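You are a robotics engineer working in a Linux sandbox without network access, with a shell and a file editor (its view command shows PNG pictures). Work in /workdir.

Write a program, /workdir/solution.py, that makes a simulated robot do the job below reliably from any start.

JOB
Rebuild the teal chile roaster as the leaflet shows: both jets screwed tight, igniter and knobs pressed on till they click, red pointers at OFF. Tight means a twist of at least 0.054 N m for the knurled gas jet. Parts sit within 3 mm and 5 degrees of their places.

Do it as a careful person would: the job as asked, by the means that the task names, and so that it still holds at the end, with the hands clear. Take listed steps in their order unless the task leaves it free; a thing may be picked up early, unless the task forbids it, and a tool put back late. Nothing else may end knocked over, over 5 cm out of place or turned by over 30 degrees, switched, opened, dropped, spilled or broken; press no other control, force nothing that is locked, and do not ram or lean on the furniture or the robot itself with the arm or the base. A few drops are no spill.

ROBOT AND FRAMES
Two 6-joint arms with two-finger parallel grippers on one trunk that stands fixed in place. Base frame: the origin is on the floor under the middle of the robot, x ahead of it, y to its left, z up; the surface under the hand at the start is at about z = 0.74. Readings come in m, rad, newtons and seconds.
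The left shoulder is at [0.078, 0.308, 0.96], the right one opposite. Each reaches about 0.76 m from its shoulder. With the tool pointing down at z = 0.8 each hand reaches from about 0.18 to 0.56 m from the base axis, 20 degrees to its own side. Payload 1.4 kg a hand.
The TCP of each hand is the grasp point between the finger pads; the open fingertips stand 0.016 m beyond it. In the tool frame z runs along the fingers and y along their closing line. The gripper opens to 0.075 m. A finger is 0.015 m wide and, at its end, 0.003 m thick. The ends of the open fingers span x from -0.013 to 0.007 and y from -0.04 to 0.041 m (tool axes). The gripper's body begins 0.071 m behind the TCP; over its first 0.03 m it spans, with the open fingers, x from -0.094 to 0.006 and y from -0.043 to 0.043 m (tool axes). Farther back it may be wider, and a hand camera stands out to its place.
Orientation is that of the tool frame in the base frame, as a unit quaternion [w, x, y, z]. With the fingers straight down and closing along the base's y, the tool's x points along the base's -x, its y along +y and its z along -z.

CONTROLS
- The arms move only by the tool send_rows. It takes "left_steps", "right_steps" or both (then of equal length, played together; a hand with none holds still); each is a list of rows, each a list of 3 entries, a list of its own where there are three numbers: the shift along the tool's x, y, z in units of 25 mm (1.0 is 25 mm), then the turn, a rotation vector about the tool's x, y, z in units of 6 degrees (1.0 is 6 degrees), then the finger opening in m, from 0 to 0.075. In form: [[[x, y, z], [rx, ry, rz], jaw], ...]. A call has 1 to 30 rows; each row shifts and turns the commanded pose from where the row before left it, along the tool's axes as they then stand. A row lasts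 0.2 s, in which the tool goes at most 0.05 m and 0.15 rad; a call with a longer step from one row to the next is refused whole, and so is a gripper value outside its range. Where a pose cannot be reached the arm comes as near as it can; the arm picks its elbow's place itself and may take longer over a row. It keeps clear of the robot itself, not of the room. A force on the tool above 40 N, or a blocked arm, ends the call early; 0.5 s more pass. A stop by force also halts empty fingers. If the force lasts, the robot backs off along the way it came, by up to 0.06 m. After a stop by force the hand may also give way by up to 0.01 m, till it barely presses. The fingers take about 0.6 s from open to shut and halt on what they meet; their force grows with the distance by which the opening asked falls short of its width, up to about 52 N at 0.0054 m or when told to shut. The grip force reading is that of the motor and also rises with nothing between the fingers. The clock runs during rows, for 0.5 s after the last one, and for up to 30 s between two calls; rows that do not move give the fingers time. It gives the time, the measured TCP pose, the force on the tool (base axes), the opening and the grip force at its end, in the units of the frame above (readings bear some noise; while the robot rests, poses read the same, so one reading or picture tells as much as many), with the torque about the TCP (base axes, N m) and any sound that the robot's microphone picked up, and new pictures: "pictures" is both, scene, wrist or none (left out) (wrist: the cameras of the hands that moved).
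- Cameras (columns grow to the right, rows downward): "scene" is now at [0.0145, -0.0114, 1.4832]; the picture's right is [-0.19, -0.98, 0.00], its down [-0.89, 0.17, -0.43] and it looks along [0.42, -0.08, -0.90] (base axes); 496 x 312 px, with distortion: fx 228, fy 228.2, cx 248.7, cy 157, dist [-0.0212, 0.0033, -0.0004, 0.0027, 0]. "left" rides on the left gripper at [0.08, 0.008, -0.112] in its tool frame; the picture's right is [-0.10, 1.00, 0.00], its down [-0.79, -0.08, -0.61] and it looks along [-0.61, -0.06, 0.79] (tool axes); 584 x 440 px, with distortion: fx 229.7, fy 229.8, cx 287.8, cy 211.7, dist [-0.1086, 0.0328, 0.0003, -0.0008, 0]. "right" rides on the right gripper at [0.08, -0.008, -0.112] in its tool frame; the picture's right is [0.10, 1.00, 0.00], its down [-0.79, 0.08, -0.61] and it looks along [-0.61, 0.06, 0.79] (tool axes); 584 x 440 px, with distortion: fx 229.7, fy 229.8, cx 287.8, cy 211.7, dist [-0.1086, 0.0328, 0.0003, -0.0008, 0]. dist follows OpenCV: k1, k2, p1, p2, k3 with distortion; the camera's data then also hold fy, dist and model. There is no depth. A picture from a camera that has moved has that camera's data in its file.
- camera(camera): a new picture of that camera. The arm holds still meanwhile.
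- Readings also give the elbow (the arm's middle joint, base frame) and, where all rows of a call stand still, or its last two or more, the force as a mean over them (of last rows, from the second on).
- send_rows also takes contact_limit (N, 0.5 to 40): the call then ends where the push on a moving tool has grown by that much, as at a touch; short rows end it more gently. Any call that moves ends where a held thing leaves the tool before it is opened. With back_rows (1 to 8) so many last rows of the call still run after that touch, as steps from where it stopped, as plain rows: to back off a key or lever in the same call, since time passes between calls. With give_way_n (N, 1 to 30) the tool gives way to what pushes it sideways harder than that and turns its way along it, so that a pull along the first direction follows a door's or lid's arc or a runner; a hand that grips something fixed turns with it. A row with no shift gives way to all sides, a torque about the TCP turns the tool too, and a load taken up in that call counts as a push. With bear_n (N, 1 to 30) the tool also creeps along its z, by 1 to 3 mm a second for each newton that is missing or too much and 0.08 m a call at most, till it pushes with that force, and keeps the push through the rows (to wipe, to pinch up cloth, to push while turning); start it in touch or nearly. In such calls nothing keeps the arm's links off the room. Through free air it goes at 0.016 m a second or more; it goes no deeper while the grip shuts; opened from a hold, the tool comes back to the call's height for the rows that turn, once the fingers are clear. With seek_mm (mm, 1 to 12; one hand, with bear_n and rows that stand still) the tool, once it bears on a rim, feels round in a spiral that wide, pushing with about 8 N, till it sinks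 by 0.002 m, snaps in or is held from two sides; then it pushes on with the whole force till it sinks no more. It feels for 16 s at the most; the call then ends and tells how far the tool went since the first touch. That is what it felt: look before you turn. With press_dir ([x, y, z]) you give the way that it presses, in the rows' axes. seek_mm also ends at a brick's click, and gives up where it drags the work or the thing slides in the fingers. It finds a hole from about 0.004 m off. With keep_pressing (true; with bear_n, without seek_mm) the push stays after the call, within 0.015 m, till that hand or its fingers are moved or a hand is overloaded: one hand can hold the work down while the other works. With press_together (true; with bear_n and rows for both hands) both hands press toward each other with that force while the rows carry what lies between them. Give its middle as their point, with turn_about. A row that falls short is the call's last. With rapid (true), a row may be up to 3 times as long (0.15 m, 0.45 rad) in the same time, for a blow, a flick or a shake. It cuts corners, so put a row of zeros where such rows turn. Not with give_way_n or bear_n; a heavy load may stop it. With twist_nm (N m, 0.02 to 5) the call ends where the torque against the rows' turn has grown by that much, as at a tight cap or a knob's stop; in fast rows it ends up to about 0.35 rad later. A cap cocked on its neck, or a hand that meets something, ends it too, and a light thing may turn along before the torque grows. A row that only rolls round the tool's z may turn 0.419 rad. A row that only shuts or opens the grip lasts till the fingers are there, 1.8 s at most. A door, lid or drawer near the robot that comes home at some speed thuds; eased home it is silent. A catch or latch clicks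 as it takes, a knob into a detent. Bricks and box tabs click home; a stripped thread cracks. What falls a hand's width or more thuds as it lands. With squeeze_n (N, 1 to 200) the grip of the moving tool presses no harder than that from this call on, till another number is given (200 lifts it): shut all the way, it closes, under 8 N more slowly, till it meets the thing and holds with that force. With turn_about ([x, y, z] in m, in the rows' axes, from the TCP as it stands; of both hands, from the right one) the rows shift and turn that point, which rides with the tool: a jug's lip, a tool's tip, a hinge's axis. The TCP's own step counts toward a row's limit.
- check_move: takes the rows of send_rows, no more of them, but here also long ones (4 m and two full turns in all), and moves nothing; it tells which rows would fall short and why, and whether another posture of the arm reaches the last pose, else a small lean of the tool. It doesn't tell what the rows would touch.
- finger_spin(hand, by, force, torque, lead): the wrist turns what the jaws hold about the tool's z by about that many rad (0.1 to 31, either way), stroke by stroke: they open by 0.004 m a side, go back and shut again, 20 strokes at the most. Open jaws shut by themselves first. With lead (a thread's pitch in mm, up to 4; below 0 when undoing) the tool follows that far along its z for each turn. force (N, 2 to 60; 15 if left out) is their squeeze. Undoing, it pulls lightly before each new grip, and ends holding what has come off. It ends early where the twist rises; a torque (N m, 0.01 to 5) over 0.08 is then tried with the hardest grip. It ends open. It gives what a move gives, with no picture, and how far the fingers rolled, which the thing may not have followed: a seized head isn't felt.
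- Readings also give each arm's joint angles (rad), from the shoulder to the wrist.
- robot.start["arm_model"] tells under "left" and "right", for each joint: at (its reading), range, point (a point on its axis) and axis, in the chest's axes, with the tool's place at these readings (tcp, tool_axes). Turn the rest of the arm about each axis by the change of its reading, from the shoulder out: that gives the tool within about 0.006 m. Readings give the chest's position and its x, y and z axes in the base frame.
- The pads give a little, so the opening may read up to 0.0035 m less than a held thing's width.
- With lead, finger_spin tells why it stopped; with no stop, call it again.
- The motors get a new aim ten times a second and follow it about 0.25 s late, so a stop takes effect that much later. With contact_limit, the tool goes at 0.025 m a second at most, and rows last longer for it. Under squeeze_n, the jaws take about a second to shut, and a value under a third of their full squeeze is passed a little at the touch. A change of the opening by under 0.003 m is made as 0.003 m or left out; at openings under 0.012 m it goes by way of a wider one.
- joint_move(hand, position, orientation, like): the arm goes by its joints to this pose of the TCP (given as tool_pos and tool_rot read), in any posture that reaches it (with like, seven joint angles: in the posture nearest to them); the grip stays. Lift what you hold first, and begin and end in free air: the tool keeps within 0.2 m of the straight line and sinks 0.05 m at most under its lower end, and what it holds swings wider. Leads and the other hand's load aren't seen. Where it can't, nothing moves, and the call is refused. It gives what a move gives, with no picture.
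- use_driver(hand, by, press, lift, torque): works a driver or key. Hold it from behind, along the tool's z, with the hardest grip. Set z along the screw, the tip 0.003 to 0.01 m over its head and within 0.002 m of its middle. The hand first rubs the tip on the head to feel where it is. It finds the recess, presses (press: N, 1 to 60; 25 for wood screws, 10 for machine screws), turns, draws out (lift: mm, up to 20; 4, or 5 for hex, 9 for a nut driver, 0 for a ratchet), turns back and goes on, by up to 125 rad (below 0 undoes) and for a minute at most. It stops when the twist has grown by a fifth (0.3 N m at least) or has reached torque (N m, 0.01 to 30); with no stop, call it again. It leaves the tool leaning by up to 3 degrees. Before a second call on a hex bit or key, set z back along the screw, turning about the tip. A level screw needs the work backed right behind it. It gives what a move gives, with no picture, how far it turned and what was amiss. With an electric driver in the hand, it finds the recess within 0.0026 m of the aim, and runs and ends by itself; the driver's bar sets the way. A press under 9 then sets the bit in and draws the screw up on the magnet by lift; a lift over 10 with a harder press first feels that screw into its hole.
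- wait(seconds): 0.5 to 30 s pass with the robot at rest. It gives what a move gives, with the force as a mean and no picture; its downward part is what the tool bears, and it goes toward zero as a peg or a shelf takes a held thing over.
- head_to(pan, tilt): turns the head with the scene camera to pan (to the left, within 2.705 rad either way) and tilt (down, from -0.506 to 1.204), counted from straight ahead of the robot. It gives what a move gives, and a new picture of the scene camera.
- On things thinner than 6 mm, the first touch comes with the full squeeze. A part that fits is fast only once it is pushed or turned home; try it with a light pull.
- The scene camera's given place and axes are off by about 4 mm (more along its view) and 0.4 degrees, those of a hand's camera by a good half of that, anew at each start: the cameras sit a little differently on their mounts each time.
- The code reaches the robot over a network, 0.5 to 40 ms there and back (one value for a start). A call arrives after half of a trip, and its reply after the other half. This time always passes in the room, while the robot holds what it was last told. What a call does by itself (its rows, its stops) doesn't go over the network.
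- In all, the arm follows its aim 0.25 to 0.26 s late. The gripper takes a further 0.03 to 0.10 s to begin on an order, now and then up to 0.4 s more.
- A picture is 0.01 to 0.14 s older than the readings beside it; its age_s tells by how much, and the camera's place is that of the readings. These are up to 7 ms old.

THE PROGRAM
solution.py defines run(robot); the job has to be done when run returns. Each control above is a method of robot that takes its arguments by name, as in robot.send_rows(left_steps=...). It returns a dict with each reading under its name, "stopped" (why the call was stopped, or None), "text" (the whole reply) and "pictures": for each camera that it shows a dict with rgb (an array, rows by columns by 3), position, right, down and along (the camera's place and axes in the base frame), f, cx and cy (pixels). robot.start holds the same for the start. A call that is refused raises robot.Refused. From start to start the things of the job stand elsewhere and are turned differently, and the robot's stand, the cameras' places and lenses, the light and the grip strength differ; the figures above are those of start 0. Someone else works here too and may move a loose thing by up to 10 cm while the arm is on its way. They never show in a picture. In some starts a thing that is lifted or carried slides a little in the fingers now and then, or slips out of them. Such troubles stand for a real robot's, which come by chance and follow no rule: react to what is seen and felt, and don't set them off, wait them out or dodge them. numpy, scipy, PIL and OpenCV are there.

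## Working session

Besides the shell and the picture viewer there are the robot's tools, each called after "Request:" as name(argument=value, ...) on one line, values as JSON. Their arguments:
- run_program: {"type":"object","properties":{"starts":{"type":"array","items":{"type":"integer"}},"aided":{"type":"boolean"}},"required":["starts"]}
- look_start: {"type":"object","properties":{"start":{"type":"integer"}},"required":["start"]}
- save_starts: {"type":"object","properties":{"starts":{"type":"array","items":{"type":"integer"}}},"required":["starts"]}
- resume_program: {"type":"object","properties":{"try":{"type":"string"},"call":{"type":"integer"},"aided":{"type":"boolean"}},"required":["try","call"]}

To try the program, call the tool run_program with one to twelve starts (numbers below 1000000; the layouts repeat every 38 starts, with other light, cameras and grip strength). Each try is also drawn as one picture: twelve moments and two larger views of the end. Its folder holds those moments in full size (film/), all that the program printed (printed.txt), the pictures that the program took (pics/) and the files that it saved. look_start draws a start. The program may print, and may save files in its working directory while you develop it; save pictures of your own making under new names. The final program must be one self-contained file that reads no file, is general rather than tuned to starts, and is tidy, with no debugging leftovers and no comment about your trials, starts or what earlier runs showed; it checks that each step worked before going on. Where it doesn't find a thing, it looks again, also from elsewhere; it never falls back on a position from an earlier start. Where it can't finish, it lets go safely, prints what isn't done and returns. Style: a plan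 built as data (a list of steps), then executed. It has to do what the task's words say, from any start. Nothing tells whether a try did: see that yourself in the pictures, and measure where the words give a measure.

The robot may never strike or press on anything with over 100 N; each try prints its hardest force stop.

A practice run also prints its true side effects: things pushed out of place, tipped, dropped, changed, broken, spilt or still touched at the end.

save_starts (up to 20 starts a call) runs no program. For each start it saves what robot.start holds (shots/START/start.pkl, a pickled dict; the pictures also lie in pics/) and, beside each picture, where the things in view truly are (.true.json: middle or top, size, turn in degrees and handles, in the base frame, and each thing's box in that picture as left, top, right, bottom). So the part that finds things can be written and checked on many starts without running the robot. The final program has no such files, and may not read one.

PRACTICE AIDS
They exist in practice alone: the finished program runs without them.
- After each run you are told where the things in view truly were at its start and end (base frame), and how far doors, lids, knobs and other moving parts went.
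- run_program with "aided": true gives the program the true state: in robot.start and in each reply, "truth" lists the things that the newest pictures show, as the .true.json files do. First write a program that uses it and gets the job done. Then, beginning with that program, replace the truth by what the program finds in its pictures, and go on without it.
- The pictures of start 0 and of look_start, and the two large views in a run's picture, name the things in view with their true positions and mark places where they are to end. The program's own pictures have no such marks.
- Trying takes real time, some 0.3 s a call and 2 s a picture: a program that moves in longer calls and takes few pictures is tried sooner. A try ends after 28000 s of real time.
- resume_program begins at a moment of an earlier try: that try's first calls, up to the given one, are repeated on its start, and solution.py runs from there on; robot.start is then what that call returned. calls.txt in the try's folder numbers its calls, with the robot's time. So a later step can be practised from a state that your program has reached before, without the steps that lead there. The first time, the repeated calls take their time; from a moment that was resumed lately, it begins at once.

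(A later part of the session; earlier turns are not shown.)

```bash
cd /workdir; cat tools/lg.py tools/dr.py; for s in 6 20 25 13 28 2 4 17 26; do echo "== $s"; python tools/lg.py 54 $s 0 | cut -c1-170 | head -50; done
```

```text
import sys,glob,re
# lg.py run [start] [level] [from] [to]
run=int(sys.argv[1]); start=sys.argv[2] if len(sys.argv)>2 else '*'; level=int(sys.argv[3]) if len(sys.argv)>3 else 0
lo=int(sys.argv[4]) if len(sys.argv)>4 else 0; hi=int(sys.argv[5]) if len(sys.argv)>5 else 10**9
for f in sorted(glob.glob(f'/workdir/runs/{run:03d}_start{start}/log.txt')):
    print('#####',f.split('/')[-2]); L=open(f).read().split('\n'); row=''
    for i,l in enumerate(L):
        m=re.match(r'#(\d+) t(\d+) +(.*)',l)
        if not m:
            if l: print(l[:200])
            continue
        n,t,x=int(m[1]),m[2],m[3]
        if not lo<=n<=hi: continue
        if level>=1:
            if level==1 and (re.match(r'sight (stand|board)|stock|push|reached|station .* True',x) or (x.startswith('sight') and float(re.search(r's(\d\.\d+)',x)[1])>=0.5) or (x.startswith('screw') and 'screw' in L[i+1] and 'screw' in L[min(i+2,len(L)-1)] and 'screw' in L[min(i+3,len(L)-1)])): continue
            if level==1: x=re.sub(r'^((?:load|inspect|again) [a-z ]+?) \([^)]*\)',r'\1',x)
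            print(f'#{n}',re.sub(r'  +',' ',x)[:190]); continue
        w=x.split()
        if x.startswith('====='):
            if w[1] in('screw','press'): row+=' '+w[1].upper(); continue
            if row: print(row)
            row=f'#{n} t{t} '+(' '.join(w[-7:-4]) if w[1]=='seat_part' else w[1])+':'
        elif x.startswith('TROUBLE'): row+=f' !!#{n}[{x[8:70]}]'
        elif x.startswith('route'): row+=' %s%.0f'%(w[2][0].upper(),float(w[1]))
        elif x.startswith('station') and w[2]=='False': row+=' via'
        elif x.startswith('lowered'): row+=' d'+re.search(r'\) (\S+)',x)[1][:-1]
        elif x.startswith(('load','inspect')): row+=' '+x[0]+re.search(r' s\d?(\.\d+)',x)[1]
        elif x.startswith('verdict'): row+=(' T' if w[1]==w[2] else ' WRONG-'+w[1])+re.sub(r'\[ +','[',re.sub(r'  +',' ',x[x.index('['):]))
        elif x.startswith('confirm'): row+=' '+re.sub(r'\[ +','[',re.sub(r'  +',' ',x[8:]))
        elif x.startswith('screw') and not 'screw' in L[i+1].split()[2:3]: row+=' %.0f/%s'%(float(w[1]),w[2])
        elif x.startswith('push') and w[-1]=='1': row+=' '+w[1]+'N'
        elif 'out of reach' in x and x.startswith('**'):
            if 'OOR' not in row[-12:]: row+=f' #{n}OOR'
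        elif 'arm was blocked' in x and x.startswith('**'): row+=f' #{n}BLK'
        elif x.startswith('**') and 'heard: snap' not in x or x.startswith('REFUSED'): row+=f' #{n}<{x[3:70]}>'
        elif x.startswith('end'): row+=f' END t{t} '+x[4:]
    if row: print(row)
"""logging harness around core.run for practice runs"""
import sys; sys.path.insert(0,'/workdir/tools')
from dv import *
import dv, core, traceback
LOG=[None]; BENCH=[None]; T0=time.time()
def say(*a):
    print(f'#{REC[0].n} t{REC[0].t:.0f}',*a,file=LOG[0],flush=True)
DEADLINE=[1e9]; CAP=[None]
class Overtime(Exception): pass
class Rec2(Rec):
    def __getattr__(s,name):
        if name.startswith('_'): raise AttributeError(name)
        if name=='Refused': return s._r.Refused
        def f(**k):
            if s.t>DEADLINE[0]: DEADLINE[0]=1e9; raise Overtime()
            try: r=getattr(s._r,name)(**k)
            except s._r.Refused as e: s.n+=1; say('REFUSED',name,str(e)[:300]); raise
            s.n+=1; s.log.append((name,{a:b for a,b in k.items() if 'steps' not in a},{a:b for a,b in r.items() if a not in('pictures','text')})); s.t=r.get('time_s',s.t)
            if r.get('truth') is not None and r.get('pictures'): s.truth=r['truth']
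            extra=' | '.join(l for l in r['text'].split('\n') if l.strip() and not l.startswith(('left_','right_','chest','time_s','head pan','left joints','right joints','stops so far')))
            if extra and name not in('camera','head_to') or r.get('stopped'): say('   **',name,extra[:300])
            return r
        return f
NAMES={getattr(core,v).name:k for k,v in KINDNAMES.items()}
def middle(kind): return np.r_[(36,0) if kind is SCREEN else ((kind.surface.min(0)+kind.surface.max(0))/2)[:2],HEIGHT[kind.name]/2]
def versus(kind,pose):
    c=carry(pose,middle(kind)); ts=[t for t in REC[0].truth if t['name']==NAMES[kind.name]]
    if not ts: return ''
    t=min(ts,key=lambda t:norm(1000*np.array(t['centre'])-c)); p=1000*np.array(t['centre'])
    out='| err %s'%(c-p)
    R=[x for x in REC[0].truth if x['name']=='chile roaster']
    if R:
        R=true_roaster(R); l=carry(inv(R),p)
        if abs(l[0]+32)<150 and abs(l[1])<130: out+=' rel %s true %s'%(carry(inv(BENCH[0].roaster),c)-l,l-(0,0,middle(kind)[2]))
    out+=' tilt %.0f'%t['tilt']
    if kind.symmetry!=ROUND: out+=' dyaw %.1f'%wrap(yaw_of(pose)-yaw_of(part_pose(t)),180)
    return out
def show(x):
    return fmt(x) if isinstance(x,np.ndarray) and x.shape==(4,4) else fmtw(x) if isinstance(x,np.ndarray) and x.shape==(6,) else '%.2f'%x if isinstance(x,float) else x
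PICS={}
def keep(tag,shot,pose):
    rec=REC[0]
    if id(shot.rgb) not in PICS: PICS[id(shot.rgb)]=(shot.rgb,cv2.imencode('.jpg',shot.rgb,[cv2.IMWRITE_JPEG_QUALITY,97,cv2.IMWRITE_JPEG_SAMPLING_FACTOR,cv2.IMWRITE_JPEG_SAMPLING_FACTOR_444])[1])
    rec.notes.append(dict(tag=tag,n=rec.n,jpg=PICS[id(shot.rgb)][1],pic=dict(f=shot.focal[0],fy=shot.focal[1],cx=shot.centre[0],cy=shot.centre[1],dist=shot.dist),cam=shot.pose.copy(),
        bodies=[(shape_name(s),p) for s,p in shot.bodies],pose=pose,truth=rec.truth,roaster=BENCH[0].roaster,width=[a.width for a in BENCH[0].arms]))
    for k in list(PICS)[:-3]: del PICS[k]
def shape_name(s):
    if s is CAMERA_BODY: return 'camera'
    for m in (*KINDS,*LANDMARKS):
        if m.shape is s: return m.name
    return next(w for w in range(-5,82) if hand_shape(w) is s)
def named(n): return CAMERA_BODY if n=='camera' else hand_shape(n) if isinstance(n,int) else next(m for m in (*KINDS,*LANDMARKS) if m.name==n).shape
def reshot(n): return Shot(dict(n['pic'],rgb=cv2.imdecode(n['jpg'],1)),n['cam'],[(named(s),p) for s,p in n['bodies']])
def _note(tag,*a):
    if len(a)>=3 and isinstance(a[2],Fit):
        shot,model,fit=a[:3]
        if fit.pose is None: return say(tag,'none')
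        if tag.startswith('sight') and (fit.count<60 or (model is not ROASTER and fit.score<0.42)): return
        if tag.startswith('stock') and fit.score<0.3: return
        extra=versus(model,fit.pose) if isinstance(model,Kind) else ''
        R=[x for x in REC[0].truth if x['name']=='chile roaster']
        if model is ROASTER and R: extra='| err '+fmtw(twist(BENCH[0].roaster,true_roaster(R)))
        say(tag,*([] if tag.startswith('sight') else [fmt(fit.pose)]),'s%.2f n%d'%(fit.score,fit.count),*map(show,a[3:]),extra); keep(tag,shot,fit.pose)
    elif tag=='study':
        shots,kind,merit,pose=a; say('study',kind.name,fmt(pose),'%.2f'%merit,versus(kind,pose))
        for sh in shots: keep('study '+kind.name,sh,pose)
    elif tag in('poised','lowered'):
        b,arm,station,x=a; say(tag,fmtw(twist(inv(b.roaster)@arm.pose@arm.held,station)),show(x),'w%.1f'%arm.width,'bend %.2f'%arm.q[2])
    else: say(tag,*map(show,a))
core.note=_note
_Bench=core.Bench
def go(robot,body=None,state=None):
    LOG[0]=open('log.txt','w')
    class B(_Bench):
        def __new__(cls,r):
            if state:
                b=pickle.load(open(glob.glob('/workdir/runs/'+state)[0],'rb')); b.robot._r=robot; REC[0]=b.robot
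            else: b=_Bench(r)
            BENCH[0]=b; return b
    REC[0]=Rec2(robot); core.Bench=B
    persist=core.persist
    def logged(bench,work,*a):
        say('=====',work.__name__,*[s.name for s in a],'real %.0f cpu %.0f'%(time.time()-T0,time.process_time())); DEADLINE[0]=REC[0].t+CAP[0] if CAP[0] else 1e9; return persist(bench,work,*a)
    core.persist=logged
    try:
        if body: body(B(REC[0]))
        else: core.run(REC[0])
    except Exception: traceback.print_exc(); traceback.print_exc(file=LOG[0])
    finally:
        say('end real %.0f cpu %.0f'%(time.time()-T0,time.process_time())); pickle.dump(REC[0].notes,open('notes.pkl','wb')); pickle.dump(REC[0].log[1:],open('log.pkl','wb'))
HEIGHT={'gas jet':16,'igniter':32,'burner body':43,'large flame ring':14,'large flame cover':12,'small flame ring':14,'small flame cover':14,'pan support':77,'gas knob':28,'roasting screen':36}
def truly(step):
    k=step.kind; m=middle(k).copy(); m[2]=HEIGHT[k.name]/2; R=[x for x in REC[0].truth if x['name']=='chile roaster']
    ts=[t for t in REC[0].truth if t['name']==NAMES[k.name]]
    if not R or not ts: return None
    offs=[(carry(inv(true_roaster(R)),1000*np.array(t['centre']))-carry(step.seat,m),t['tilt']) for t in ts]
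    return min(offs,key=lambda o:norm(o[0]))
_confirm=core.confirm
OVERRULE=[False]
def confirm2(bench,arm,step,part):
    try: _confirm(bench,arm,step,part); ok=True
    except Trouble as e: ok=False; err=e
    t=truly(step)
    if t is not None:
        good=norm(t[0][:2])<3.3 and abs(t[0][2])<2.5 and t[1]<5
        say('verdict',ok,good,t[0],t[1])
        if good and not ok and OVERRULE[0]:
            if part in bench.loose: bench.loose.remove(part)
            bench.fitted.append(step); return
    if not ok: raise err
core.confirm=confirm2
def steps(ks):
    def body(b):
        for work in (get_bearings,bring_roaster,Bench.survey_parts): core.persist(b,work)
        for k in ks:
            try:
                core.persist(b,seat_part,PLAN[k])
                if PLAN[k].fasten: core.persist(b,PLAN[k].fasten,PLAN[k])
            except (Trouble,Overtime) as e:
                say('TROUBLE GIVEN UP',repr(e))
                if isinstance(e,Overtime): core.recover(b,e)
                try: core.persist(b,stand_back)
                except (Trouble,Overtime) as e: say('TROUBLE STUCK',repr(e)); return
                if 2<k<8 or k<2:
                    pass
        core.persist(b,stand_back)
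    return body
# injected drops
DROP=[None]; import random
def inject(chance,seed):
    rng=random.Random(seed); pick=core.pick; done=set(); plain=Rec2.__getattr__
    def pick2(bench,route):
        key=len(bench.fitted); close=core.close_on
        def close2(*a):
            r=close(*a)
            if key not in done and rng.random()<chance.get(route.kind,0.6): DROP[0]=[route.arm,rng.randint(4,25)]
            done.add(key); return r
        core.close_on=close2
        try: pick(bench,route)
        finally: core.close_on=close
    core.pick=pick2
    def send_rows(s,**k):
        call=plain(s,'send_rows'); d=DROP[0]
        if d and not d[0].load: DROP[0]=d=None
        if not d or d[0].side+'_steps' not in k: return call(**k)
        arm=d[0]; key=arm.side+'_steps'; rows=k[key]
        if len(rows)<=d[1]: d[1]-=len(rows); return call(**k)
        DROP[0]=None; n=min(d[1],26); still=[[0,0,0],[0,0,0]]; jaw=min(0.075,(arm.width+14)/1000)
        r=call(**{key:rows[:n]+[[*row[:2],jaw] for row in (rows[n:n+2]+[still,still,still])[:3]]})
        say('INJECTED',arm.load.kind.name,fmt(arm.pose),'->',np.array(r[arm.side+'_tool_pos'])*1000)
        r=call(**{key:[[*still,0.0]]})
        with suppress(s.Refused): r=plain(s,'joint_move')(hand=arm.side,position=r[arm.side+'_tool_pos'],orientation=r[arm.side+'_tool_rot'],like=r[arm.side+'_joint angles'])
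        return dict(r,stopped='the held thing left the tool (injected)')
    Rec2.send_rows=send_rows
_stock=core.Bench.take_stock
def stock2(self,arm,shot):
    if any(self.traces.values()):
        keep('search',shot,np.eye(4)); REC[0].notes[-1]['missing']=[k.name for k in KINDS if self.missing(k)]
        for k in KINDS:
            if self.missing(k):
                known=[carry(p,middle(k)) for s,p in self.bodies() if s is k.shape]
                for t in REC[0].truth:
                    if t['name']==NAMES[k.name] and all(norm(1000*np.array(t['centre'])-c)>15 for c in known): say('missing',k.name,'truly',1000*np.array(t['centre']),t['yaw'],t['tilt'])
    return _stock(self,arm,shot)
core.Bench.take_stock=stock2
== 6
##### 054_start6
#0 t0 get_bearings:
#13 t27 bring_roaster:
#82 t120 survey_parts:
#95 t149 left gas jet: R0 l.89 d-0.3 i.93 i.76 [-0.2 0.2 -0.4] 2.46 -1.15 T[-0.2 0.5 0. ] 0 SCREW 1105/0.17
#249 t432 right gas jet: R0 !!#263[the right arm stopped: the held thing left the tool (injected)] R123 via l.87 d-0.9 R26 l.63 d3.0 d3.2 d-1.5 i.90 i.89 [0.4 -0.5 -0.6] 
#441 t780 in the igniter: R64 via l.77 d-2.1 R24 l.31 !!#486[the roaster is not where it was] l.35 d8.4 d8.2 d8.2 d8.0 d8.2 d8.0 d8.1 l.33 d8.2 d7.1 d5.7 d8.0 d5.9 !!#593
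#595 t1104 stand_back: l.73 d0.5
#608 t1133 over the jets: L63 l.38 d0.2 i.89 i.86 [0.7 -1.6 0. ] 0.22 0.56 T[0.8 -2.3 0.5] 0
#638 t1195 large flame ring: L18 l.91 d1.6 i.84 i.88 [1.2 -2.1 0.8] 0.18 0.64 i.92 i.76 [1.5 -2. 0.4] 0.07 0.63 WRONG-False[0.8 -2.3 0. ] 0 !!#673[the large flame ring do
#703 t1305 large flame cover: L0 l.71 d1.0 i.78 i.70 [1.3 0.1 0.7] 0.28 0.18 T[0.4 0.7 0. ] 0
#732 t1361 small flame ring: L1 l.75 d1.3 i.91 i.92 [0.5 0.5 0.2] 0.86 0.18 T[0.4 0.7 0. ] 0
#762 t1421 small flame cover: L0 l.94 d1.6 i.70 i.79 [0.4 0.5 -1.5] 1.67 -0.18 T[0.4 1.7 0. ] 0
#789 t1470 left pan support: R32 !!#793[the pan support is not where it was] R32 via #808<check_move every row is in reach> l.86 d1.7 L8 #838<check_move every row is in r
#859 t1601 right pan support: R0 #888<check_move every row is in reach> l.90 d0.3 i.71 i.85 [0.2 -0.7 -0.2] 0.68 -0.24 T[-1.5 1.4 -0.5] 0
#910 t1700 left pan support: R5 #961<check_move every row is in reach> l.93 d0.9 i.57 i.92 [0.5 0.1 1.6] 2.67 1.32 T[1.3 -1.1 -0.5] 0
#982 t1837 right pan support: R0 !!#996[the right arm stopped: the held thing left the tool (injected)] R178 via #1014<check_move every row is in reach> d0.8 R96 via #104
#1105 t2079 the left knob: L14 !!#1108[the gas knob is not where it was] L11 l.78 d3.0 i.81 i.93 [-0.1 -0.6 0.9] 0.82 -1.67 T[2.6 -0.7 0. ] 0 PRESS 20N
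#1159 t2178 the right knob: L41 !!#1170[the left arm stopped: the held thing left the tool (injected)] L11 l.85 d2.0 i.88 i.88 [-0.6 0. 1.2] 1.24 0.17 T[2. 1.4 0. ] 0 PRE
#1226 t2295 on the supports: R15 l.57 #1240<check_move every row is in reach> l.78 d0.0 i.75 i.74 [2.1 0.5 1.1] 0.23 0.77 T[2.8 0.7 -0.5] 0
#1262 t2359 stand_back: END t2362 real 3037 cpu 133
== 20
##### 054_start20
#0 t0 get_bearings:
#14 t30 bring_roaster: #50BLK #79OOR
#87 t139 survey_parts:
#101 t164 left gas jet: R8 l.67 d5.7 d5.3 d5.6 d5.3 d5.5 d5.3 d5.3 l.74 d5.5 d-1.1 i.87 i.73 [5.6 8.3 -3.9] 2.84 -0.54 i.93 i.80 [6.2 8.3 -4.4] 1.53 -0.47 T[6.3 7.5 -3. ]
#270 t491 stand_back:
#271 t494 right gas jet: L23 !!#283[something is in the fingers' way] R26 !!#306[the fingers did not close on the part] R490 !!#331[the gas jet lies where no hand can tak
#401 t773 stand_back:
#402 t787 in the igniter: R64 via l.68 d-0.1 R24 l.44 !!#447[the roaster is not where it was] l.64 d6.2 d6.0 d1.2 i.47 i.25 [-2.2 4.7 -2.2] 5.18 -0.32 i.31 i.54 [-0.7 4.1
#572 t1111 stand_back:
#573 t1114 over the jets: L45 l.36 d1.7 i.74 i.70 [1.8 -0.8 -0.7] 0.06 0.07 T[1.4 -0.8 0.5] 0
#606 t1179 large flame ring: L389 !!#606[the large flame ring lies where no hand can take it] L384 !!#611[the large flame ring lies where no hand can take it] L384 !!#616
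< truncated lines 238-250 >
... R43 l.57 #1495
#1557 t2909 stand_back: END t2913 real 3817 cpu 317
== 25
##### 054_start25
#0 t0 get_bearings:
#13 t28 bring_roaster: #73OOR
#98 t154 survey_parts:
#112 t184 left gas jet: R9 l.00 d5.2 d4.8 d0.2 i.98 i.69 [0. 0.3 0.9] 1.73 0.19 T[0.7 -0.2 0. ] 0 SCREW 1145/0.11
#275 t469 right gas jet: R5 l.90 d2.1 i.91 i.88 [-0.2 -0.4 -0.3] 1.61 -0.58 T[0.5 0. 0. ] 0 SCREW 1113/0.21
#414 t705 in the igniter: R55 via l.61 d0.0 R24 l.37 !!#461[the roaster is not where it was] l.39 d3.7 i.37 i.25 i.39 i.49 [-4.1 4.3 2.6] 2.46 0.50 T[22.2 -20.9 -12. ] 90
#571 t1026 stand_back:
#572 t1030 over the jets: L27 l.40 d-2.1 i.80 i.83 [0. 1.2 -0.4] 0.15 -0.66 T[-0.3 1. 0.5] 0
#604 t1091 large flame ring: L22 l.88 d-0.6 i.91 i.82 [-0.2 0. -0.2] 0.57 -0.02 T[-0.4 0. 0. ] 0
#629 t1140 large flame cover: L1 l.66 d-0.1 i.68 i.89 [-0.8 -0.2 -0.6] 0.41 -0.05 T[-0.4 0. 0. ] 0
#659 t1202 small flame ring: L1 l.79 d0.6 i.85 i.88 [0.6 1.5 -0.2] 0.39 0.19 T[0.6 0.9 0. ] 0
#690 t1262 small flame cover: L6 l.62 d-0.1 i.63 i.82 [0.6 0.2 -2.2] 2.22 -0.14 T[0.7 0.9 0. ] 0
#723 t1325 left pan support: R30 via #738<check_move left hand would fall short: row 14, 15, 16, 17, 18, 19, > #739<check_move left hand would fall short: row 18, 19, 20,
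#800 t1460 right pan support: R36 via !!#815[the right arm stopped: the held thing left the tool (injected)] #819<check_move left hand would fall short: row 14, 15, 16, 1
#911 t1643 left pan support: R30 via #926<check_move left hand would fall short: row 18, 19, 20, 21, 22, 23, > #927<check_move left hand would fall short: row 14, 15, 16,
#990 t1775 right pan support: R0 #1003<check_move left hand would fall short: row 18, 19, 20, 21, 22, 23, > #1004<check_move left hand would fall short: row 14, 15, 16, 1
#1037 t1845 the left knob: L8 l.77 d2.1 i.82 i.87 [-0. -0.4 1.2] 1.88 -4.13 T[2.8 -0.4 0. ] 0 PRESS 24N
#1085 t1935 the right knob: L5 l.82 d17.4 d17.5 d17.8 d17.5 d4.9 i.81 i.91 [-1.2 -0.2 2.6] 1.20 0.49 T[1.5 1.7 0. ] 0 PRESS 16N
#1157 t2071 on the supports: R13 !!#1171[the right arm stopped: the held thing left the tool (injected)] L11 !!#1187[the roasting screen is not where it was] R4 !!#1200[t
#1243 t2244 stand_back: END t2248 real 2992 cpu 138
== 13
##### 054_start13
#0 t0 get_bearings:
#14 t32 bring_roaster: #78OOR
#99 t151 survey_parts:
#112 t178 left gas jet: R0 !!#126[the right arm stopped: the held thing left the tool (injected)] R0 l.71 d4.0 d4.2 d4.3 d4.0 d4.0 d4.2 d-0.2 i.97 i.82 [-0.2 -0. -0.4] 3.
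#320 t561 right gas jet: R255 R101 via l.52 d-0.2 R26 l.34 d1.8 i.30 i.17 i.19 i.43 [-4.3 -1.1 0.6] 1.56 0.19 T[3.2 25.5 -4. ] 90 !!#386[the gas jet does not sit right] R
#476 t888 stand_back: l.97 d-0.0
#486 t910 in the igniter: R32 l.34 d5.4 d5.6 d5.5 d5.6 d5.6 d5.5 d4.1 l.33 d5.0 d5.0 d-0.6 i.96 i.66 [0.5 -0.6 -0.6] 0.46 0.19 T[1.3 -1.5 0. ] 0 PRESS 16N
#619 t1188 over the jets: L16 l.66 d-1.1 i.59 i.77 [-0.3 1.2 -0.5] 0.39 -0.38 T[-0.7 0.8 0.5] 0
#650 t1248 large flame ring: L15 l.95 d-1.1 i.94 i.86 [-0.1 0.3 -0.1] 0.62 0.33 T[-0.7 0.8 0. ] 0
#681 t1308 large flame cover: L0 l.73 d0.0 i.73 i.90 [-0.2 -1. -0.5] 0.53 0.49 T[-0.5 -1.2 0. ] 0
#712 t1368 small flame ring: L1 l.71 d0.3 i.91 i.80 [-0.2 1.2 -0.2] 1.39 0.16 T[-0.7 0.8 0. ] 0
#741 t1426 small flame cover: L0 l.74 d-0.3 i.75 i.79 [-0.2 1. -2. ] 1.67 -0.03 T[-0.6 0.8 0. ] 0
#819 t1572 left pan support: R30 via #831<check_move every row is in reach> l.80 d0.4 L0 #860<check_move every row is in reach> l.81 d0.4 i.92 i.95 [0.6 0.4 -1.5] 0.19 0.
#883 t1695 right pan support: R0 !!#898[the right arm stopped: the held thing left the tool (injected)] R0 #918<check_move every row is in reach> l.15 d7.2 i.31 i.19 i.08
#1061 t2018 stand_back:
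#1062 t2021 left pan support: R0 #1074<check_move every row is in reach> l.98 d16.2 d0.3 i.82 i.96 [1.3 -0.5 -0.1] 0.37 -0.87 T[1.5 -0.6 -0.5] 0
#1105 t2101 right pan support: !!#1165[no pan support is to be found] !!#1225[no pan support is to be found] R251 !!#1231[the pan support lies where no hand can take it] 
#1254 t2424 stand_back:
#1255 t2427 the left knob: L4 l.73 d1.8 i.83 i.86 [-0.4 -0.3 1.2] 0.93 1.29 T[2.1 -1. 0. ] 0 PRESS 20N
#1304 t2517 the right knob: L5 l.85 d2.8 i.87 i.75 [-0.7 0.2 1.9] 1.06 -0.16 T[1.7 1.7 0. ] 0 PRESS 16N
#1351 t2601 on the supports: R15 !!#1361[the right arm stopped: the held thing left the tool (injected)] R15 l.58 #1406<check_move every row is in reach> l.77 d0.0 i.12 i
#1478 t2925 stand_back:
#1479 t2928 stand_back: END t2928 real 3949 cpu 316
== 28
##### 054_start28
#0 t0 get_bearings:
#14 t32 bring_roaster: #66OOR
#91 t141 survey_parts:
#104 t167 left gas jet: R0 l.74 d4.0 d4.1 d-0.0 i.98 i.78 [-0.3 -0.2 -0.4] 4.42 -1.54 T[0.3 -0.9 0. ] 0 SCREW 1105/0.21
#248 t420 right gas jet: R0 l.76 d0.2 i.93 i.85 [-0. -0.3 -0.2] 1.45 0.33 T[0.9 -0.5 0. ] 0 SCREW 1097/0.18
#378 t635 in the igniter: R0 l.68 d0.2 i.71 i.58 [0.3 -0.4 -0.1] 1.00 0.00 T[1.2 -0.5 0. ] 0 PRESS 20N
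#427 t725 over the jets: L40 l.60 d-1.8 i.89 i.92 [1.2 0.2 -0.2] 0.30 -0.29 T[1.5 -0.6 0.5] 0
#458 t786 large flame ring: L15 l.93 d-0.2 i.94 i.80 [1.2 -0.1 0.1] 0.17 0.01 T[1.5 -0.6 0. ] 0
#485 t837 large flame cover: L0 l.58 d0.4 i.78 i.87 [0.6 -0.6 0.3] 0.81 0.14 T[0.5 -0.7 0. ] 0
#515 t897 small flame ring: L2 l.69 d1.3 i.82 i.87 [1.5 0.4 0.5] 1.24 0.12 T[1.5 -0.6 0. ] 0
#543 t957 small flame cover: L0 l.75 d0.9 i.70 i.84 [1.1 -0.2 -0.7] 1.57 -0.09 T[1.6 -0.6 0. ] 0
#573 t1016 left pan support: R30 via #587<check_move every row is in reach> l.84 d0.5 L1 #613<check_move every row is in reach> l.84 d-0.9 i.94 i.91 [0.6 0.2 -2.1] 0.21 0
#636 t1140 right pan support: R0 !!#648[the right arm stopped: the held thing left the tool (injected)] R0 #666<check_move every row is in reach> l.13 d5.7 #680OOR i.34 i
#820 t1478 stand_back: #824<check_move every row is in reach> l.64 d6.1 d6.2 d6.3 d6.2 d6.3 d6.3 d6.3 #902<check_move every row is in reach> l.63 d4.5
#919 t1692 left pan support: R4 #932<check_move every row is in reach> l.97 d0.3 i.72 i.89 [0.6 -0.3 0.1] 0.47 -0.47 T[0.5 -1.7 -0.5] 0
#955 t1757 right pan support: R0 #967<check_move every row is in reach> l.94 d1.0 i.80 i.80 [0.3 -0.3 -0.9] 0.42 -0.25 T[1.4 0.3 -0.5] 0
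#987 t1819 the left knob: L0 l.73 d2.8 i.78 i.97 [0.2 -0.2 1.1] 1.15 -1.76 WRONG-True[2.9 -1.8 0. ] 0 PRESS 20N
#1036 t1908 the right knob: L4 l.62 d3.1 i.95 i.92 [-0.3 0.2 1.9] 0.81 0.59 T[2.5 -0.4 0. ] 0 PRESS 20N
#1085 t1997 on the supports: R14 !!#1100[the right arm stopped: the held thing left the tool (injected)] R10 l.64 #1130<check_move every row is in reach> l.61 d0.0 i.14 i
#1217 t2320 stand_back:
#1218 t2325 stand_back: END t2325 real 3260 cpu 185
== 2
##### 054_start2
#0 t0 get_bearings:
#12 t23 bring_roaster: #70OOR
#89 t138 survey_parts:
#103 t166 left gas jet: R0 !!#114[the right arm stopped: the held thing left the tool (injected)] R0 l.84 d0.5 i.00 i.87 [-0.2 -0.3 -0.4] 3.48 -1.17 T[0.6 -0.4 0. ] 0 SCR
#262 t438 right gas jet: R0 l.85 d0.1 i.91 i.89 [-0.1 -0.4 -0.3] 2.52 0.40 T[0.3 0.1 0. ] 0 SCREW 1122/0.13
#404 t666 in the igniter: R0 l.70 d0.8 i.76 i.22 [-4.6 2.7 0.4] 2.60 0.08 i.84 i.63 [-2.4 1.4 0.4] 1.24 0.01 WRONG-False[1.4 0.7 0. ] 0 !!#440[the igniter does not sit ri
#497 t825 over the jets: L17 l.58 d-1.0 i.78 i.74 [0.2 1.4 -0.4] 0.32 -0.54 T[-0.5 1.9 0.5] 0
#527 t881 large flame ring: L15 l.95 d2.7 i.87 i.92 [1.7 1.3 -0.3] 0.35 0.24 T[1.5 1.8 0. ] 0
#558 t940 large flame cover: L0 l.74 d0.0 i.73 i.91 [1.2 -0.2 -0.2] 0.40 0.56 T[1.4 -0.2 0. ] 0
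#583 t987 small flame ring: L4 l.80 d0.3 i.86 i.95 [0.9 0.5 -0.3] 0.79 0.18 T[0.4 0.8 0. ] 0
#611 t1043 small flame cover: L0 l.80 d-0.2 i.80 i.95 [0.2 0.8 -1.9] 1.67 0.14 T[-0.5 0.9 0. ] 0
#644 t1106 left pan support: R30 via !!#657[the right arm stopped: the held thing left the tool (injected)] R25 via #677<check_move every row is in reach> l.93 d-3.1 L0 !
#824 t1438 stand_back: #828<check_move every row is in reach> l.94 d2.5
#849 t1490 right pan support: R0 #861<check_move every row is in reach> l.93 d0.8 i.97 i.96 [0.1 -0.9 -1.7] 0.53 0.04 T[-1.9 0.1 -0.5] 0
#884 t1554 left pan support: !!#938[no pan support is to be found] !!#996[no pan support is to be found] !!#1040[GIVEN UP Overtime()]
#1040 t1877 stand_back:
#1040 t1877 right pan support: !!#1094[no pan support is to be found] !!#1151[no pan support is to be found] !!#1192[GIVEN UP Overtime()]
#1194 t2201 stand_back:
#1194 t2201 the left knob: L0 l.81 d12.6 d13.7 d11.9 d13.8 d11.9 d12.6 d12.9 l.84 d12.4 d13.6 d12.4 d13.5 d13.2 d13.7 d13.1 d12.6 d13.5 l.57 d-0.0 !!#1334[the gas knob do
#1361 t2524 stand_back: l.64 d1.6
#1374 t2549 the right knob: L0 l.82 d1.7 i.73 i.89 [0.4 -0.2 1.5] 1.12 -2.97 T[1.2 2. 0. ] 0 PRESS 16N
#1419 t2628 on the supports: R15 l.62 #1432<check_move every row is in reach> l.74 d0.0 i.35 i.31 i.32 i.18 T[-39.5 -16.1 -27.5] 24 !!#1461[the roasting screen does not s
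#1564 t2954 stand_back: l.52 #1568<check_move every row is in reach> l.78 d0.0
#1584 t2997 stand_back: END t2997 real 4234 cpu 318
== 4
##### 054_start4
#0 t0 get_bearings:
#14 t32 bring_roaster: #73OOR
#94 t148 survey_parts:
#107 t174 left gas jet: R0 l.67 d4.9 d4.7 d0.4 i.00 i.74 [-0.2 -0. -0.4] 1.39 -0.09 T[0.3 -0.1 0. ] 0 SCREW 1121/0.23
#260 t439 right gas jet: R0 l.92 d1.2 i.94 i.86 [-0.1 -0.5 -0.4] 1.91 -0.03 T[-0.4 0.4 0. ] 0 SCREW 1097/0.16
#393 t658 in the igniter: R0 l.75 d0.9 i.94 i.59 [1.4 -0.1 -0.1] 1.83 -0.12 T[1.3 0.3 0. ] 0 PRESS 16N
#441 t746 over the jets: L16 l.60 d-0.4 i.74 i.81 [1.8 -0.3 -0.4] 0.30 -0.48 T[1.4 0.2 0.5] 0
#471 t802 large flame ring: L34 l.98 d-0.1 i.88 i.84 [1.1 0.7 0.6] 0.33 0.60 T[0.3 1.2 0. ] 0
#501 t861 large flame cover: L0 l.65 d1.7 i.81 i.67 [0.6 0.8 0.4] 0.36 -0.00 T[0.3 1.2 0. ] 0
#527 t910 small flame ring: L1 !!#535[the fingers did not close on the part] L1 !!#541[the small flame ring is not where it was] L1 l.76 d1.5 i.88 i.88 [1.5 -0.5 0.5] 0.1
#575 t992 small flame cover: L0 l.73 d1.2 i.48 i.73 [2. 0.7 -1.9] 1.98 -0.04 T[1.4 1.2 0. ] 0
#607 t1058 left pan support: R30 via #620<check_move every row is in reach> l.61 d1.0 L0 #650<check_move every row is in reach> l.90 d-0.9 i.73 i.92 [0.6 0.1 -2.6] 0.10 -
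#672 t1183 right pan support: R0 !!#685[the right arm stopped: the held thing left the tool (injected)] R5 #704<check_move every row is in reach> l.79 d18.0 d2.9 i.87 i.5
#737 t1312 left pan support: R0 #752<check_move every row is in reach> l.59 d9.8 d9.6 d9.8 d9.7 d9.8 d9.6 d16.8 #826<check_move every row is in reach> l.63 d16.2 d15.8 d1
#902 t1646 stand_back: #906<check_move every row is in reach> l.72 d9.9 d9.8 d9.8 d9.6 d9.8 d9.9 d9.8 #981<check_move every row is in reach> l.70 d8.0 d7.8 d7.9 d7.7 d7.8
== 17
##### 054_start17
#0 t0 get_bearings:
#14 t31 bring_roaster: #73OOR
#94 t152 survey_parts:
#108 t184 left gas jet: R5 l.88 d0.9 i.98 i.68 [-0.1 0.1 -0.2] 2.23 -0.48 T[1.4 -0.2 0. ] 0 SCREW 1113/0.15
#237 t397 right gas jet: R0 l.95 d0.5 i.98 i.82 [-0.2 -0.3 -0.2] 2.05 -1.28 T[0.6 0.3 0. ] 0 SCREW 1097/0.21
#369 t619 in the igniter: R51 l.35 !!#394[the roaster is not where it was] l.36 d10.1 d10.1 d2.4 i.98 i.55 [0.1 -0.4 -0. ] 1.18 0.21 T[1.2 0.5 0. ] 0 PRESS 16N
#447 t780 over the jets: L61 l.53 d-0.5 i.81 i.87 [2.1 0.3 -0.9] 0.49 -0.47 T[2.4 -0.1 0.5] 0
#478 t841 large flame ring: L26 l.89 d2.8 d3.5 d0.8 i.92 i.85 [0.9 -0.6 0.2] 0.33 0.59 T[1.3 -1. 0. ] 0
#518 t921 large flame cover: L0 l.58 d1.4 i.68 i.86 [1.2 -1.9 -0.6] 0.22 0.45 T[1.2 -2. 0. ] 0
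#547 t977 small flame ring: L1 l.76 d0.1 i.92 i.77 [1.6 0.1 0. ] 0.76 0.09 T[1.4 -0. 0. ] 0
#577 t1035 small flame cover: L0 l.77 d2.1 i.57 i.66 [2.5 0.7 -2.2] 0.95 0.01 i.59 i.83 [2.6 0.8 -1.2] 1.32 0.13 WRONG-False[2.6 0.9 0. ] 0 !!#612[the small flame cover d
#683 t1226 left pan support: R30 via #696<check_move left hand would fall short: row 16, 17, 18, 19, 20, 21, > #697<check_move left hand would fall short: row 21, 22, 23,
#761 t1380 right pan support: R7 #771<send_rows heard: thud> !!#773[the right arm stopped: the held thing left the tool (injected)] R9 #791<check_move every row is in rea
#825 t1502 left pan support: R7 !!#838[the right arm stopped: the held thing left the tool (injected)] #842<check_move every row is in reach> l.47 #850<check_move every r
#934 t1696 right pan support: !!#992[no pan support is to be found] !!#1046[no pan support is to be found] !!#1100[GIVEN UP Overtime()]
#1102 t2019 stand_back:
#1103 t2022 the left knob: L4 l.63 d1.8 i.78 i.87 [-0.1 -0.4 1.3] 0.37 0.08 T[2.6 -0.7 0. ] 0 PRESS 20N
#1150 t2109 the right knob: L0 l.78 d2.5 i.81 i.90 [-0.6 -0.5 1.9] 2.35 -3.34 T[2. 0.9 0. ] 0 PRESS 20N
#1199 t2198 on the supports: R15 l.62 #1212<check_move every row is in reach> l.79 d0.0 i.14 i.13 i.16 i.16 T[-36.4 -63.1 -41.5] 25 !!#1242[the roasting screen does not s
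#1357 t2529 stand_back:
#1357 t2529 stand_back: END t2529 real 3385 cpu 253
== 26
##### 054_start26
#0 t0 get_bearings:
#12 t23 bring_roaster: #55BLK #77OOR
#164 t254 survey_parts:
#178 t283 left gas jet: R10 l.98 d0.5 i.91 i.69 [-0.1 0.2 -0.7] 1.10 -0.17 T[0.5 -0.8 0. ] 0 SCREW 1089/0.20
#312 t508 right gas jet: R8 l.79 d1.1 i.93 i.80 [0.1 -0.1 -0.3] 0.52 -0.85 T[0.9 0.1 0. ] 0 SCREW 1105/0.17
#446 t730 in the igniter: R64 !!#465[the fingers did not close on the part] R24 l.45 d-2.9 i.79 i.61 [0.4 -0.7 -0.2] 1.10 -0.03 T[1.4 -1. 0. ] 0 PRESS 16N
#527 t892 over the jets: L25 l.50 d-0.7 i.62 i.53 [2. 0. -0.5] 0.63 1.16 T[1.7 -0.1 0.5] 0
#560 t957 large flame ring: L32 l.80 d-0.8 i.91 i.83 [1. -0.6 -0.3] 0.60 -0.29 T[0.7 0.1 0. ] 0
#591 t1018 large flame cover: L0 l.64 d-0.5 i.76 i.80 [-0.2 0. -0.3] 0.63 -0.09 T[-0.3 0.3 0. ] 0
#620 t1076 small flame ring: L10 l.85 d0.6 i.84 i.65 [2.4 -0.6 -0. ] 1.95 0.30 i.74 i.80 [2.2 -0.4 0.2] 0.73 0.35 T[1.6 -0.1 0. ] 0
#662 t1147 small flame cover: L9 l.00 d0.0 i.52 i.70 [2.1 0.9 -2.7] 1.00 0.05 i.72 i.83 [2. 0.7 -1.6] 0.65 0.12 T[1.9 0.9 0. ] 0
#696 t1202 left pan support: R32 via #709<check_move left hand would fall short: row 14, 15, 16, 17, 18, 19, > #710<check_move left hand would fall short: row 15, 16, 17,
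#800 t1388 right pan support: R37 via #814<check_move left hand would fall short: row 16, 17, 18, 19, 20, 21, > #815<check_move left hand would fall short: row 16, 17, 18
#872 t1522 left pan support: R27 via #887<check_move left hand would fall short: row 14, 15, 16, 17, 18, 19, > #888<check_move left hand would fall short: row 17, 18, 19,
#961 t1673 right pan support: R4 #975<check_move left hand would fall short: row 15, 16, 17, 18, 19, 20, > #976<check_move left hand would fall short: row 15, 16, 17, 18,
#1004 t1742 the left knob: L12 l.81 d2.2 i.83 i.77 [-0.1 0. 1.2] 2.09 -3.60 T[2. -1. 0.] 0 PRESS 24N
#1056 t1838 the right knob: L8 l.74 d5.5 i.77 i.86 [-0.7 -0.3 2.6] 0.84 1.33 T[2.8 0.2 0. ] 0 PRESS !!#1109[the gas knob does not click] 20N
#1131 t1972 on the supports: R20 !!#1135[the roasting screen is not where it was] R19 !!#1153[the right arm stopped: the held thing left the tool (injected)] !!#1208[no r
#1268 t2294 stand_back:
#1269 t2297 stand_back: END t2297 real 3153 cpu 193
```

```bash
cd /workdir; sed -i "s/        w=x.split()/        w=x.split()\n        if x.startswith('** check_move'): continue/; s/        if level>=1:/        if level>=1 and x.startswith('** check_move'): continue\n        if level>=1:/" tools/lg.py; python tools/lg.py 54 6 1 441 610 | cut -c1-200; python tools/lg.py 54 25 1 414 572 | cut -c1-200
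```

```text
##### 054_start6
#441 ===== seat_part press in the igniter real 1097 cpu 52
#450 study igniter (508.7 -205.7 745.8 | yaw -127.5 tilt 89.9) 1.76 | err [-1.1 2.6 -0.2] tilt 90
#450 route 63.84 right (508.7 -205.7 745.8 | yaw -127.5 tilt 89.9) (501.0 -215.6 757.5 | yaw 45.0 tilt 0.1)
#453 sight roaster s0.48 n155 (0.8 -3.0 1.4 | 0.4 0.0 0.1) 7.91 | err (-3.5 3.3 0.0 | 0.0 0.0 0.3)
#453 again igniter s0.81 n54 | err [-1.2 3.5 -0.1] tilt 90
#456 gripped 10.60 10.60 (0.6 0.1 -0.1 | 0.0 -0.0 -0.0)
#457 station 87.92 False (300.0 -379.0 746.0 | yaw 90.0 tilt 90.0)
#460 load igniter s0.77 n54 (3.3 0.2 0.7 | 0.0 -0.5 -0.3) | err [-0.7 -0.3 -1.6] tilt 90
#464 poised (0.3 -0.7 11.6 | 0.0 0.1 0.0) [0. 0.] w10.6 bend 2.12
#467 lowered (-1.3 -1.9 -2.1 | -0.3 0.2 -0.3) -2.14 w10.6 bend 2.13
#470 route 23.73 right (298.6 -380.8 746.0 | yaw 89.7 tilt 90.0) (298.7 -354.3 757.3 | yaw 89.7 tilt 30.0)
#474 again igniter s0.54 n61 | err [-1.9 1.6 0.1] tilt 90
#480 gripped 10.80 10.60 (-0.8 -0.9 0.2 | -0.2 0.1 0.1)
#484 sight roaster s0.31 n344 (1.4 -0.8 0.5 | 0.7 0.2 0.3) 9.35 | err (-3.1 3.0 0.0 | 0.0 0.0 0.3)
#484 load igniter s0.31 n48 (2.4 -0.3 0.7 | 0.1 -0.5 -0.2) | err [-3.4 -1.3 -0.4] rel [ 0.3 -3.9 -0.4] true [-96.7 3.9 20. ] tilt 1
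#486 sight roaster s0.31 n337 (1.2 -0.1 0.1 | 0.6 0.1 0.2) 4.79 | err (-3.1 3.0 0.0 | 0.0 0.0 0.3)
#486 TROUBLE the roaster is not where it was
#494 sight roaster s0.26 n339 (1.6 -1.6 1.2 | 0.9 -0.2 -0.3) 12.27 | err (-3.0 3.0 0.0 | 0.0 0.0 0.3)
#494 load igniter s0.35 n46 (0.7 -0.0 0.1 | 0.0 -0.0 -0.0) | err [-3.6 -0.1 1.2] rel [-0.1 -2.7 1.2] true [-99. 5.6 16. ] tilt 1
#496 sight roaster s0.30 n341 (1.5 -0.2 0.2 | 0.7 0.2 0.2) 6.19 | err (-3.0 3.0 0.0 | 0.0 0.0 0.3)
#500 poised (0.5 0.1 13.3 | 0.3 -0.1 -0.0) [0. 0.] w10.8 bend 2.36
#503 lowered (1.7 2.8 8.4 | 0.8 -0.3 0.1) 8.42 w10.8 bend 2.36
#508 poised (0.4 2.2 12.7 | 0.1 -0.5 0.1) [0.1 1.8] w10.8 bend 2.35
#511 lowered (1.5 4.8 8.2 | 1.1 -0.4 0.2) 8.25 w10.8 bend 2.36
#516 poised (0.1 -2.4 11.3 | -0.2 -0.0 -0.2) [-0.1 -1.8] w10.8 bend 2.36
#519 lowered (3.0 1.4 8.2 | 0.9 -0.6 0.2) 8.24 w10.8 bend 2.37
#522 poised (-1.2 1.1 12.2 | 0.0 -0.1 0.0) [-1.4 1. ] w10.8 bend 2.36
#525 lowered (1.8 4.0 8.1 | 1.3 -0.8 0.3) 8.08 w10.8 bend 2.37
#530 poised (1.7 -1.1 11.8 | 0.3 -0.1 -0.2) [ 1.4 -1. ] w10.8 bend 2.36
#533 lowered (3.1 2.1 8.2 | 0.6 -0.3 0.2) 8.20 w10.8 bend 2.36
#538 poised (1.1 -0.3 10.8 | -0.4 0.4 0.2) [1.6 0.8] w10.8 bend 2.35
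#541 lowered (3.5 4.2 8.1 | 1.2 -0.7 0.2) 8.06 w10.8 bend 2.36
#546 poised (-1.8 -0.4 12.8 | -0.1 0.0 0.2) [-1.6 -0.8] w10.8 bend 2.36
#549 lowered (0.8 1.9 8.2 | 1.1 -0.6 0.2) 8.16 w10.8 bend 2.37
#553 sight roaster s0.30 n343 (1.4 -0.5 0.3 | 0.7 0.3 0.4) 8.69 | err (-3.0 3.0 0.0 | 0.0 0.0 0.3)
#553 load igniter s0.33 n46 (0.7 -0.1 0.2 | 0.0 -0.1 -0.1) | err [-3.4 -0.1 1.2] rel [ 0.1 -2.7 1.2] true [-98.7 3.6 21. ] tilt 0
#555 sight roaster s0.30 n340 (1.2 -1.0 0.3 | 0.6 0.1 0.2) 5.46 | err (-3.0 3.0 0.0 | 0.0 0.0 0.3)
#558 poised (-0.2 -0.3 11.5 | 0.0 0.2 0.2) [0. 0.] w10.8 bend 2.36
#561 lowered (1.7 3.6 8.3 | 1.1 -0.5 0.1) 8.25 w10.8 bend 2.37
#564 poised (-0.2 3.6 12.0 | 0.0 0.0 -0.1) [0.3 3.6] w10.8 bend 2.35
#567 lowered (3.0 7.1 7.1 | 0.7 -0.9 0.1) 7.10 w10.8 bend 2.35
#572 poised (-0.3 -4.4 11.4 | -0.0 0.2 -0.0) [-0.3 -3.6] w10.8 bend 2.37
#575 lowered (1.0 -3.0 5.8 | 0.6 0.0 0.2) 5.76 w10.8 bend 2.37
#577 poised (-1.8 2.9 11.8 | 0.0 -0.1 0.0) [-1.3 2.8] w10.8 bend 2.36
#580 lowered (0.3 6.3 8.0 | 0.9 -0.3 0.3) 8.02 w10.8 bend 2.36
#585 poised (0.8 -2.1 12.0 | -0.1 -0.1 0.1) [ 1.3 -2.8] w10.8 bend 2.36
#588 lowered (1.6 -2.5 6.0 | 0.8 0.4 0.1) 5.99 w10.8 bend 2.37
#593 poised (1.5 2.7 12.0 | -0.1 0.0 0.2) [1.7 2.6] w10.8 bend 2.34
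#593 TROUBLE GIVEN UP Overtime()
#595 ===== stand_back real 1584 cpu 69
#598 load igniter s0.73 n48 (2.7 0.2 0.9 | -0.3 -0.5 0.8) | err [-0.4 -0.8 1. ] tilt 89
#601 poised (0.1 -0.4 12.3 | 0.0 0.0 0.1) [0. 0.] w10.8 bend 2.21
#604 lowered (-0.2 0.4 0.5 | -0.0 -0.0 -0.3) 0.50 w10.8 bend 2.20
#608 ===== seat_part set the burner body over the jets real 1622 cpu 69
#608 route 63.06 left (718.9 219.1 745.7 | yaw 74.7 tilt 6.6) (714.0 220.8 797.2 | yaw -15.9 tilt 61.4)
##### 054_start25
#414 ===== seat_part press in the igniter real 1017 cpu 25
#424 study igniter (389.0 -108.4 746.0 | yaw -91.5 tilt 90.0) 1.87 | err [-1.4 -0.4 0. ] tilt 90
#424 route 55.22 right (389.0 -108.4 746.0 | yaw -91.5 tilt 90.0) (383.1 -124.3 760.0 | yaw -1.4 tilt 25.0)
#427 again igniter s0.55 n65 | err [-1.6 -2.1 -0. ] tilt 90
#430 gripped 31.00 31.50 (-0.0 0.1 0.9 | 0.1 -0.2 -0.1)
#431 station 49.83 False (300.0 -181.0 746.0 | yaw -120.0 tilt 90.0)
#434 load igniter s0.61 n61 (-0.2 0.2 -0.0 | -0.2 0.0 0.7) | err [-2.7 -3.6 0.5] tilt 88
#438 poised (-1.2 -0.9 13.0 | -0.0 0.0 -0.1) [0. 0.] w31.0 bend 1.89
#442 lowered (1.2 0.5 0.0 | -0.1 -0.3 -0.1) 0.01 w31.0 bend 1.89
#445 route 23.72 right (301.1 -180.1 746.2 | yaw -119.8 tilt 90.0) (301.0 -206.6 757.6 | yaw -91.2 tilt 30.0)
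#448 again igniter s0.81 n72 | err [-1.5 -0.8 -1.2] tilt 90
#454 gripped 10.80 10.60 (-0.2 0.7 0.9 | 0.2 0.1 0.1)
#459 sight roaster s0.36 n329 (2.9 0.3 3.0 | 1.0 0.4 -0.4) 26.11 | err (-1.3 1.0 0.0 | 0.0 0.0 -0.5)
#459 load igniter s0.37 n52 (-1.6 -0.2 -0.4 | 0.1 0.2 -0.3) | err [-0.9 1.6 1.1] rel [ 0.5 -0.4 1.1] true [-101.5 0.1 18. ] tilt 2
#461 sight roaster s0.37 n339 (2.0 0.8 2.8 | 0.7 -0.1 -0.3) 11.96 | err (-1.3 1.0 0.0 | 0.0 0.0 -0.5)
#461 TROUBLE the roaster is not where it was
#469 sight roaster s0.32 n339 (2.9 0.2 2.6 | 1.0 0.4 -0.4) 23.75 | err (-1.0 1.1 0.0 | 0.0 0.0 -0.5)
#469 load igniter s0.39 n52 (-1.7 -0.3 -0.4 | 0.1 0.2 -0.3) | err [0.3 0.7 0.1] rel [ 1.3 -1.4 0.1] true [-100.3 1. 23. ] tilt 2
#471 sight roaster s0.34 n337 (1.3 1.1 2.4 | 0.5 -0.1 -0.2) 7.02 | err (-1.0 1.1 0.0 | 0.0 0.0 -0.5)
#475 poised (-1.3 -2.5 10.1 | -0.4 0.3 -0.0) [0. 0.] w10.8 bend 2.01
#479 lowered (-0.1 2.4 3.8 | 0.8 -0.0 0.5) 3.79 w10.8 bend 2.01
#485 inspect igniter s0.37 n40 | err [-31.8 24.7 13.5] rel [-27.3 27.2 13.5] true [-52.9 -20.9 -10. ] tilt 90
#488 inspect igniter s0.25 n44 | err [-31.8 22.9 15.3] rel [-27.7 25.6 15.3] true [-52.9 -20.9 -10. ] tilt 90
#491 inspect igniter s0.39 n46 | err [-27.3 22.1 14.6] rel [-23.3 24.2 14.6] true [-52.9 -20.9 -10. ] tilt 90
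#494 inspect igniter s0.49 n43 | err [-30.7 23. 14.6] rel [-26.5 25.8 14.6] true [-52.9 -20.9 -10. ] tilt 90
#494 confirm [-4.1 4.3 2.6] 2.46 0.50
#494 verdict False False [ 22.2 -20.9 -12. ] 90
#494 TROUBLE the igniter does not sit right
#506 study igniter (309.3 89.8 805.3 | yaw -101.2 tilt 89.9) 1.64 | err [-1.8 1.1 -0.6] rel [-0.9 0.1 -0.6] true [-52.9 -20.9 -10. ] tilt 90
#506 route 23.69 right (309.3 89.8 805.3 | yaw -101.2 tilt 89.9) (302.6 56.1 815.6 | yaw 78.8 tilt 54.9)
#510 sight roaster s0.36 n393 (1.2 3.9 2.2 | 1.3 0.5 -0.0) 22.37 | err (-0.7 0.8 0.0 | 0.0 0.0 -0.4)
#510 again igniter s0.00 n0 | err [-1.8 1.1 -0.7] rel [-0.9 0.1 -0.7] true [-52.9 -20.9 -10. ] tilt 90
#510 TROUBLE the igniter is not where it was
#516 missing igniter truly [308. 73. 806.] -11.0 90
#516 again gas knob s0.84 n57 | err [-0.4 4.1 -0. ] tilt 0 dyaw 3.0
#525 study igniter (308.6 89.2 805.4 | yaw -100.5 tilt 89.9) 1.68 | err [-2.3 0.4 -0.6] rel [-1.4 -0.9 -0.6] true [-52.9 -20.9 -10. ] tilt 90
#525 route 23.67 right (308.6 89.2 805.4 | yaw -100.5 tilt 89.9) (302.3 55.4 815.7 | yaw 79.5 tilt 54.9)
#529 sight roaster s0.34 n393 (1.9 2.8 2.3 | 1.2 0.5 -0.2) 19.34 | err (-0.9 1.2 0.0 | 0.0 0.0 -0.5)
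#529 again igniter s0.00 n0 | err [-2.3 0.4 -0.7] rel [-1.4 -1. -0.7] true [-52.9 -20.9 -10. ] tilt 90
#529 TROUBLE the igniter is not where it was
#535 missing igniter truly [308. 73. 806.] -11.0 90
#535 again gas knob s0.81 n58 | err [-0.6 3.9 0.4] tilt 0 dyaw 2.0
#544 study igniter (308.7 90.3 805.4 | yaw -100.3 tilt 89.9) 1.69 | err [-2.2 1.6 -0.6] rel [-1.2 -0.1 -0.6] true [-52.9 -20.9 -10. ] tilt 90
#544 route 23.68 right (308.7 90.3 805.4 | yaw -100.3 tilt 89.9) (302.5 56.5 815.6 | yaw 79.7 tilt 54.9)
#548 sight roaster s0.37 n399 (1.1 2.8 2.0 | 1.4 0.4 -0.4) 19.76 | err (-0.8 1.4 0.0 | 0.0 0.0 -0.5)
#548 again igniter s0.00 n0 | err [-2.2 1.5 -0.7] rel [-1.2 -0.1 -0.7] true [-52.9 -20.9 -10. ] tilt 90
#548 TROUBLE the igniter is not where it was
#554 missing igniter truly [308. 73. 806.] -11.0 90
#554 again gas knob s0.83 n58 | err [-0.4 4.1 0.3] tilt 0 dyaw 1.1
#563 study igniter (308.8 89.4 805.3 | yaw -101.1 tilt 89.9) 1.67 | err [-2.2 0.7 -0.7] rel [-1.4 -1.1 -0.7] true [-52.9 -20.9 -10. ] tilt 90
#563 route 23.73 right (308.8 89.4 805.3 | yaw -101.1 tilt 89.9) (302.2 55.6 815.5 | yaw 78.9 tilt 54.9)
#567 sight roaster s0.38 n394 (1.5 3.4 2.1 | 1.3 0.4 -0.2) 19.96 | err (-0.8 1.5 0.0 | 0.0 0.0 -0.5)
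#567 again igniter s0.00 n0 | err [-2.2 0.7 -0.7] rel [-1.4 -1.1 -0.7] true [-52.9 -20.9 -10. ] tilt 90
#567 TROUBLE the igniter is not where it was
#571 TROUBLE GIVEN UP Overtime()
#571 ===== stand_back real 1409 cpu 64
#572 ===== seat_part set the burner body over the jets real 1412 cpu 64
#572 route 26.78 left (710.0 328.8 746.1 | yaw 84.6 tilt 1.0) (702.1 328.3 787.5 | yaw 4.3 tilt 49.1)
```

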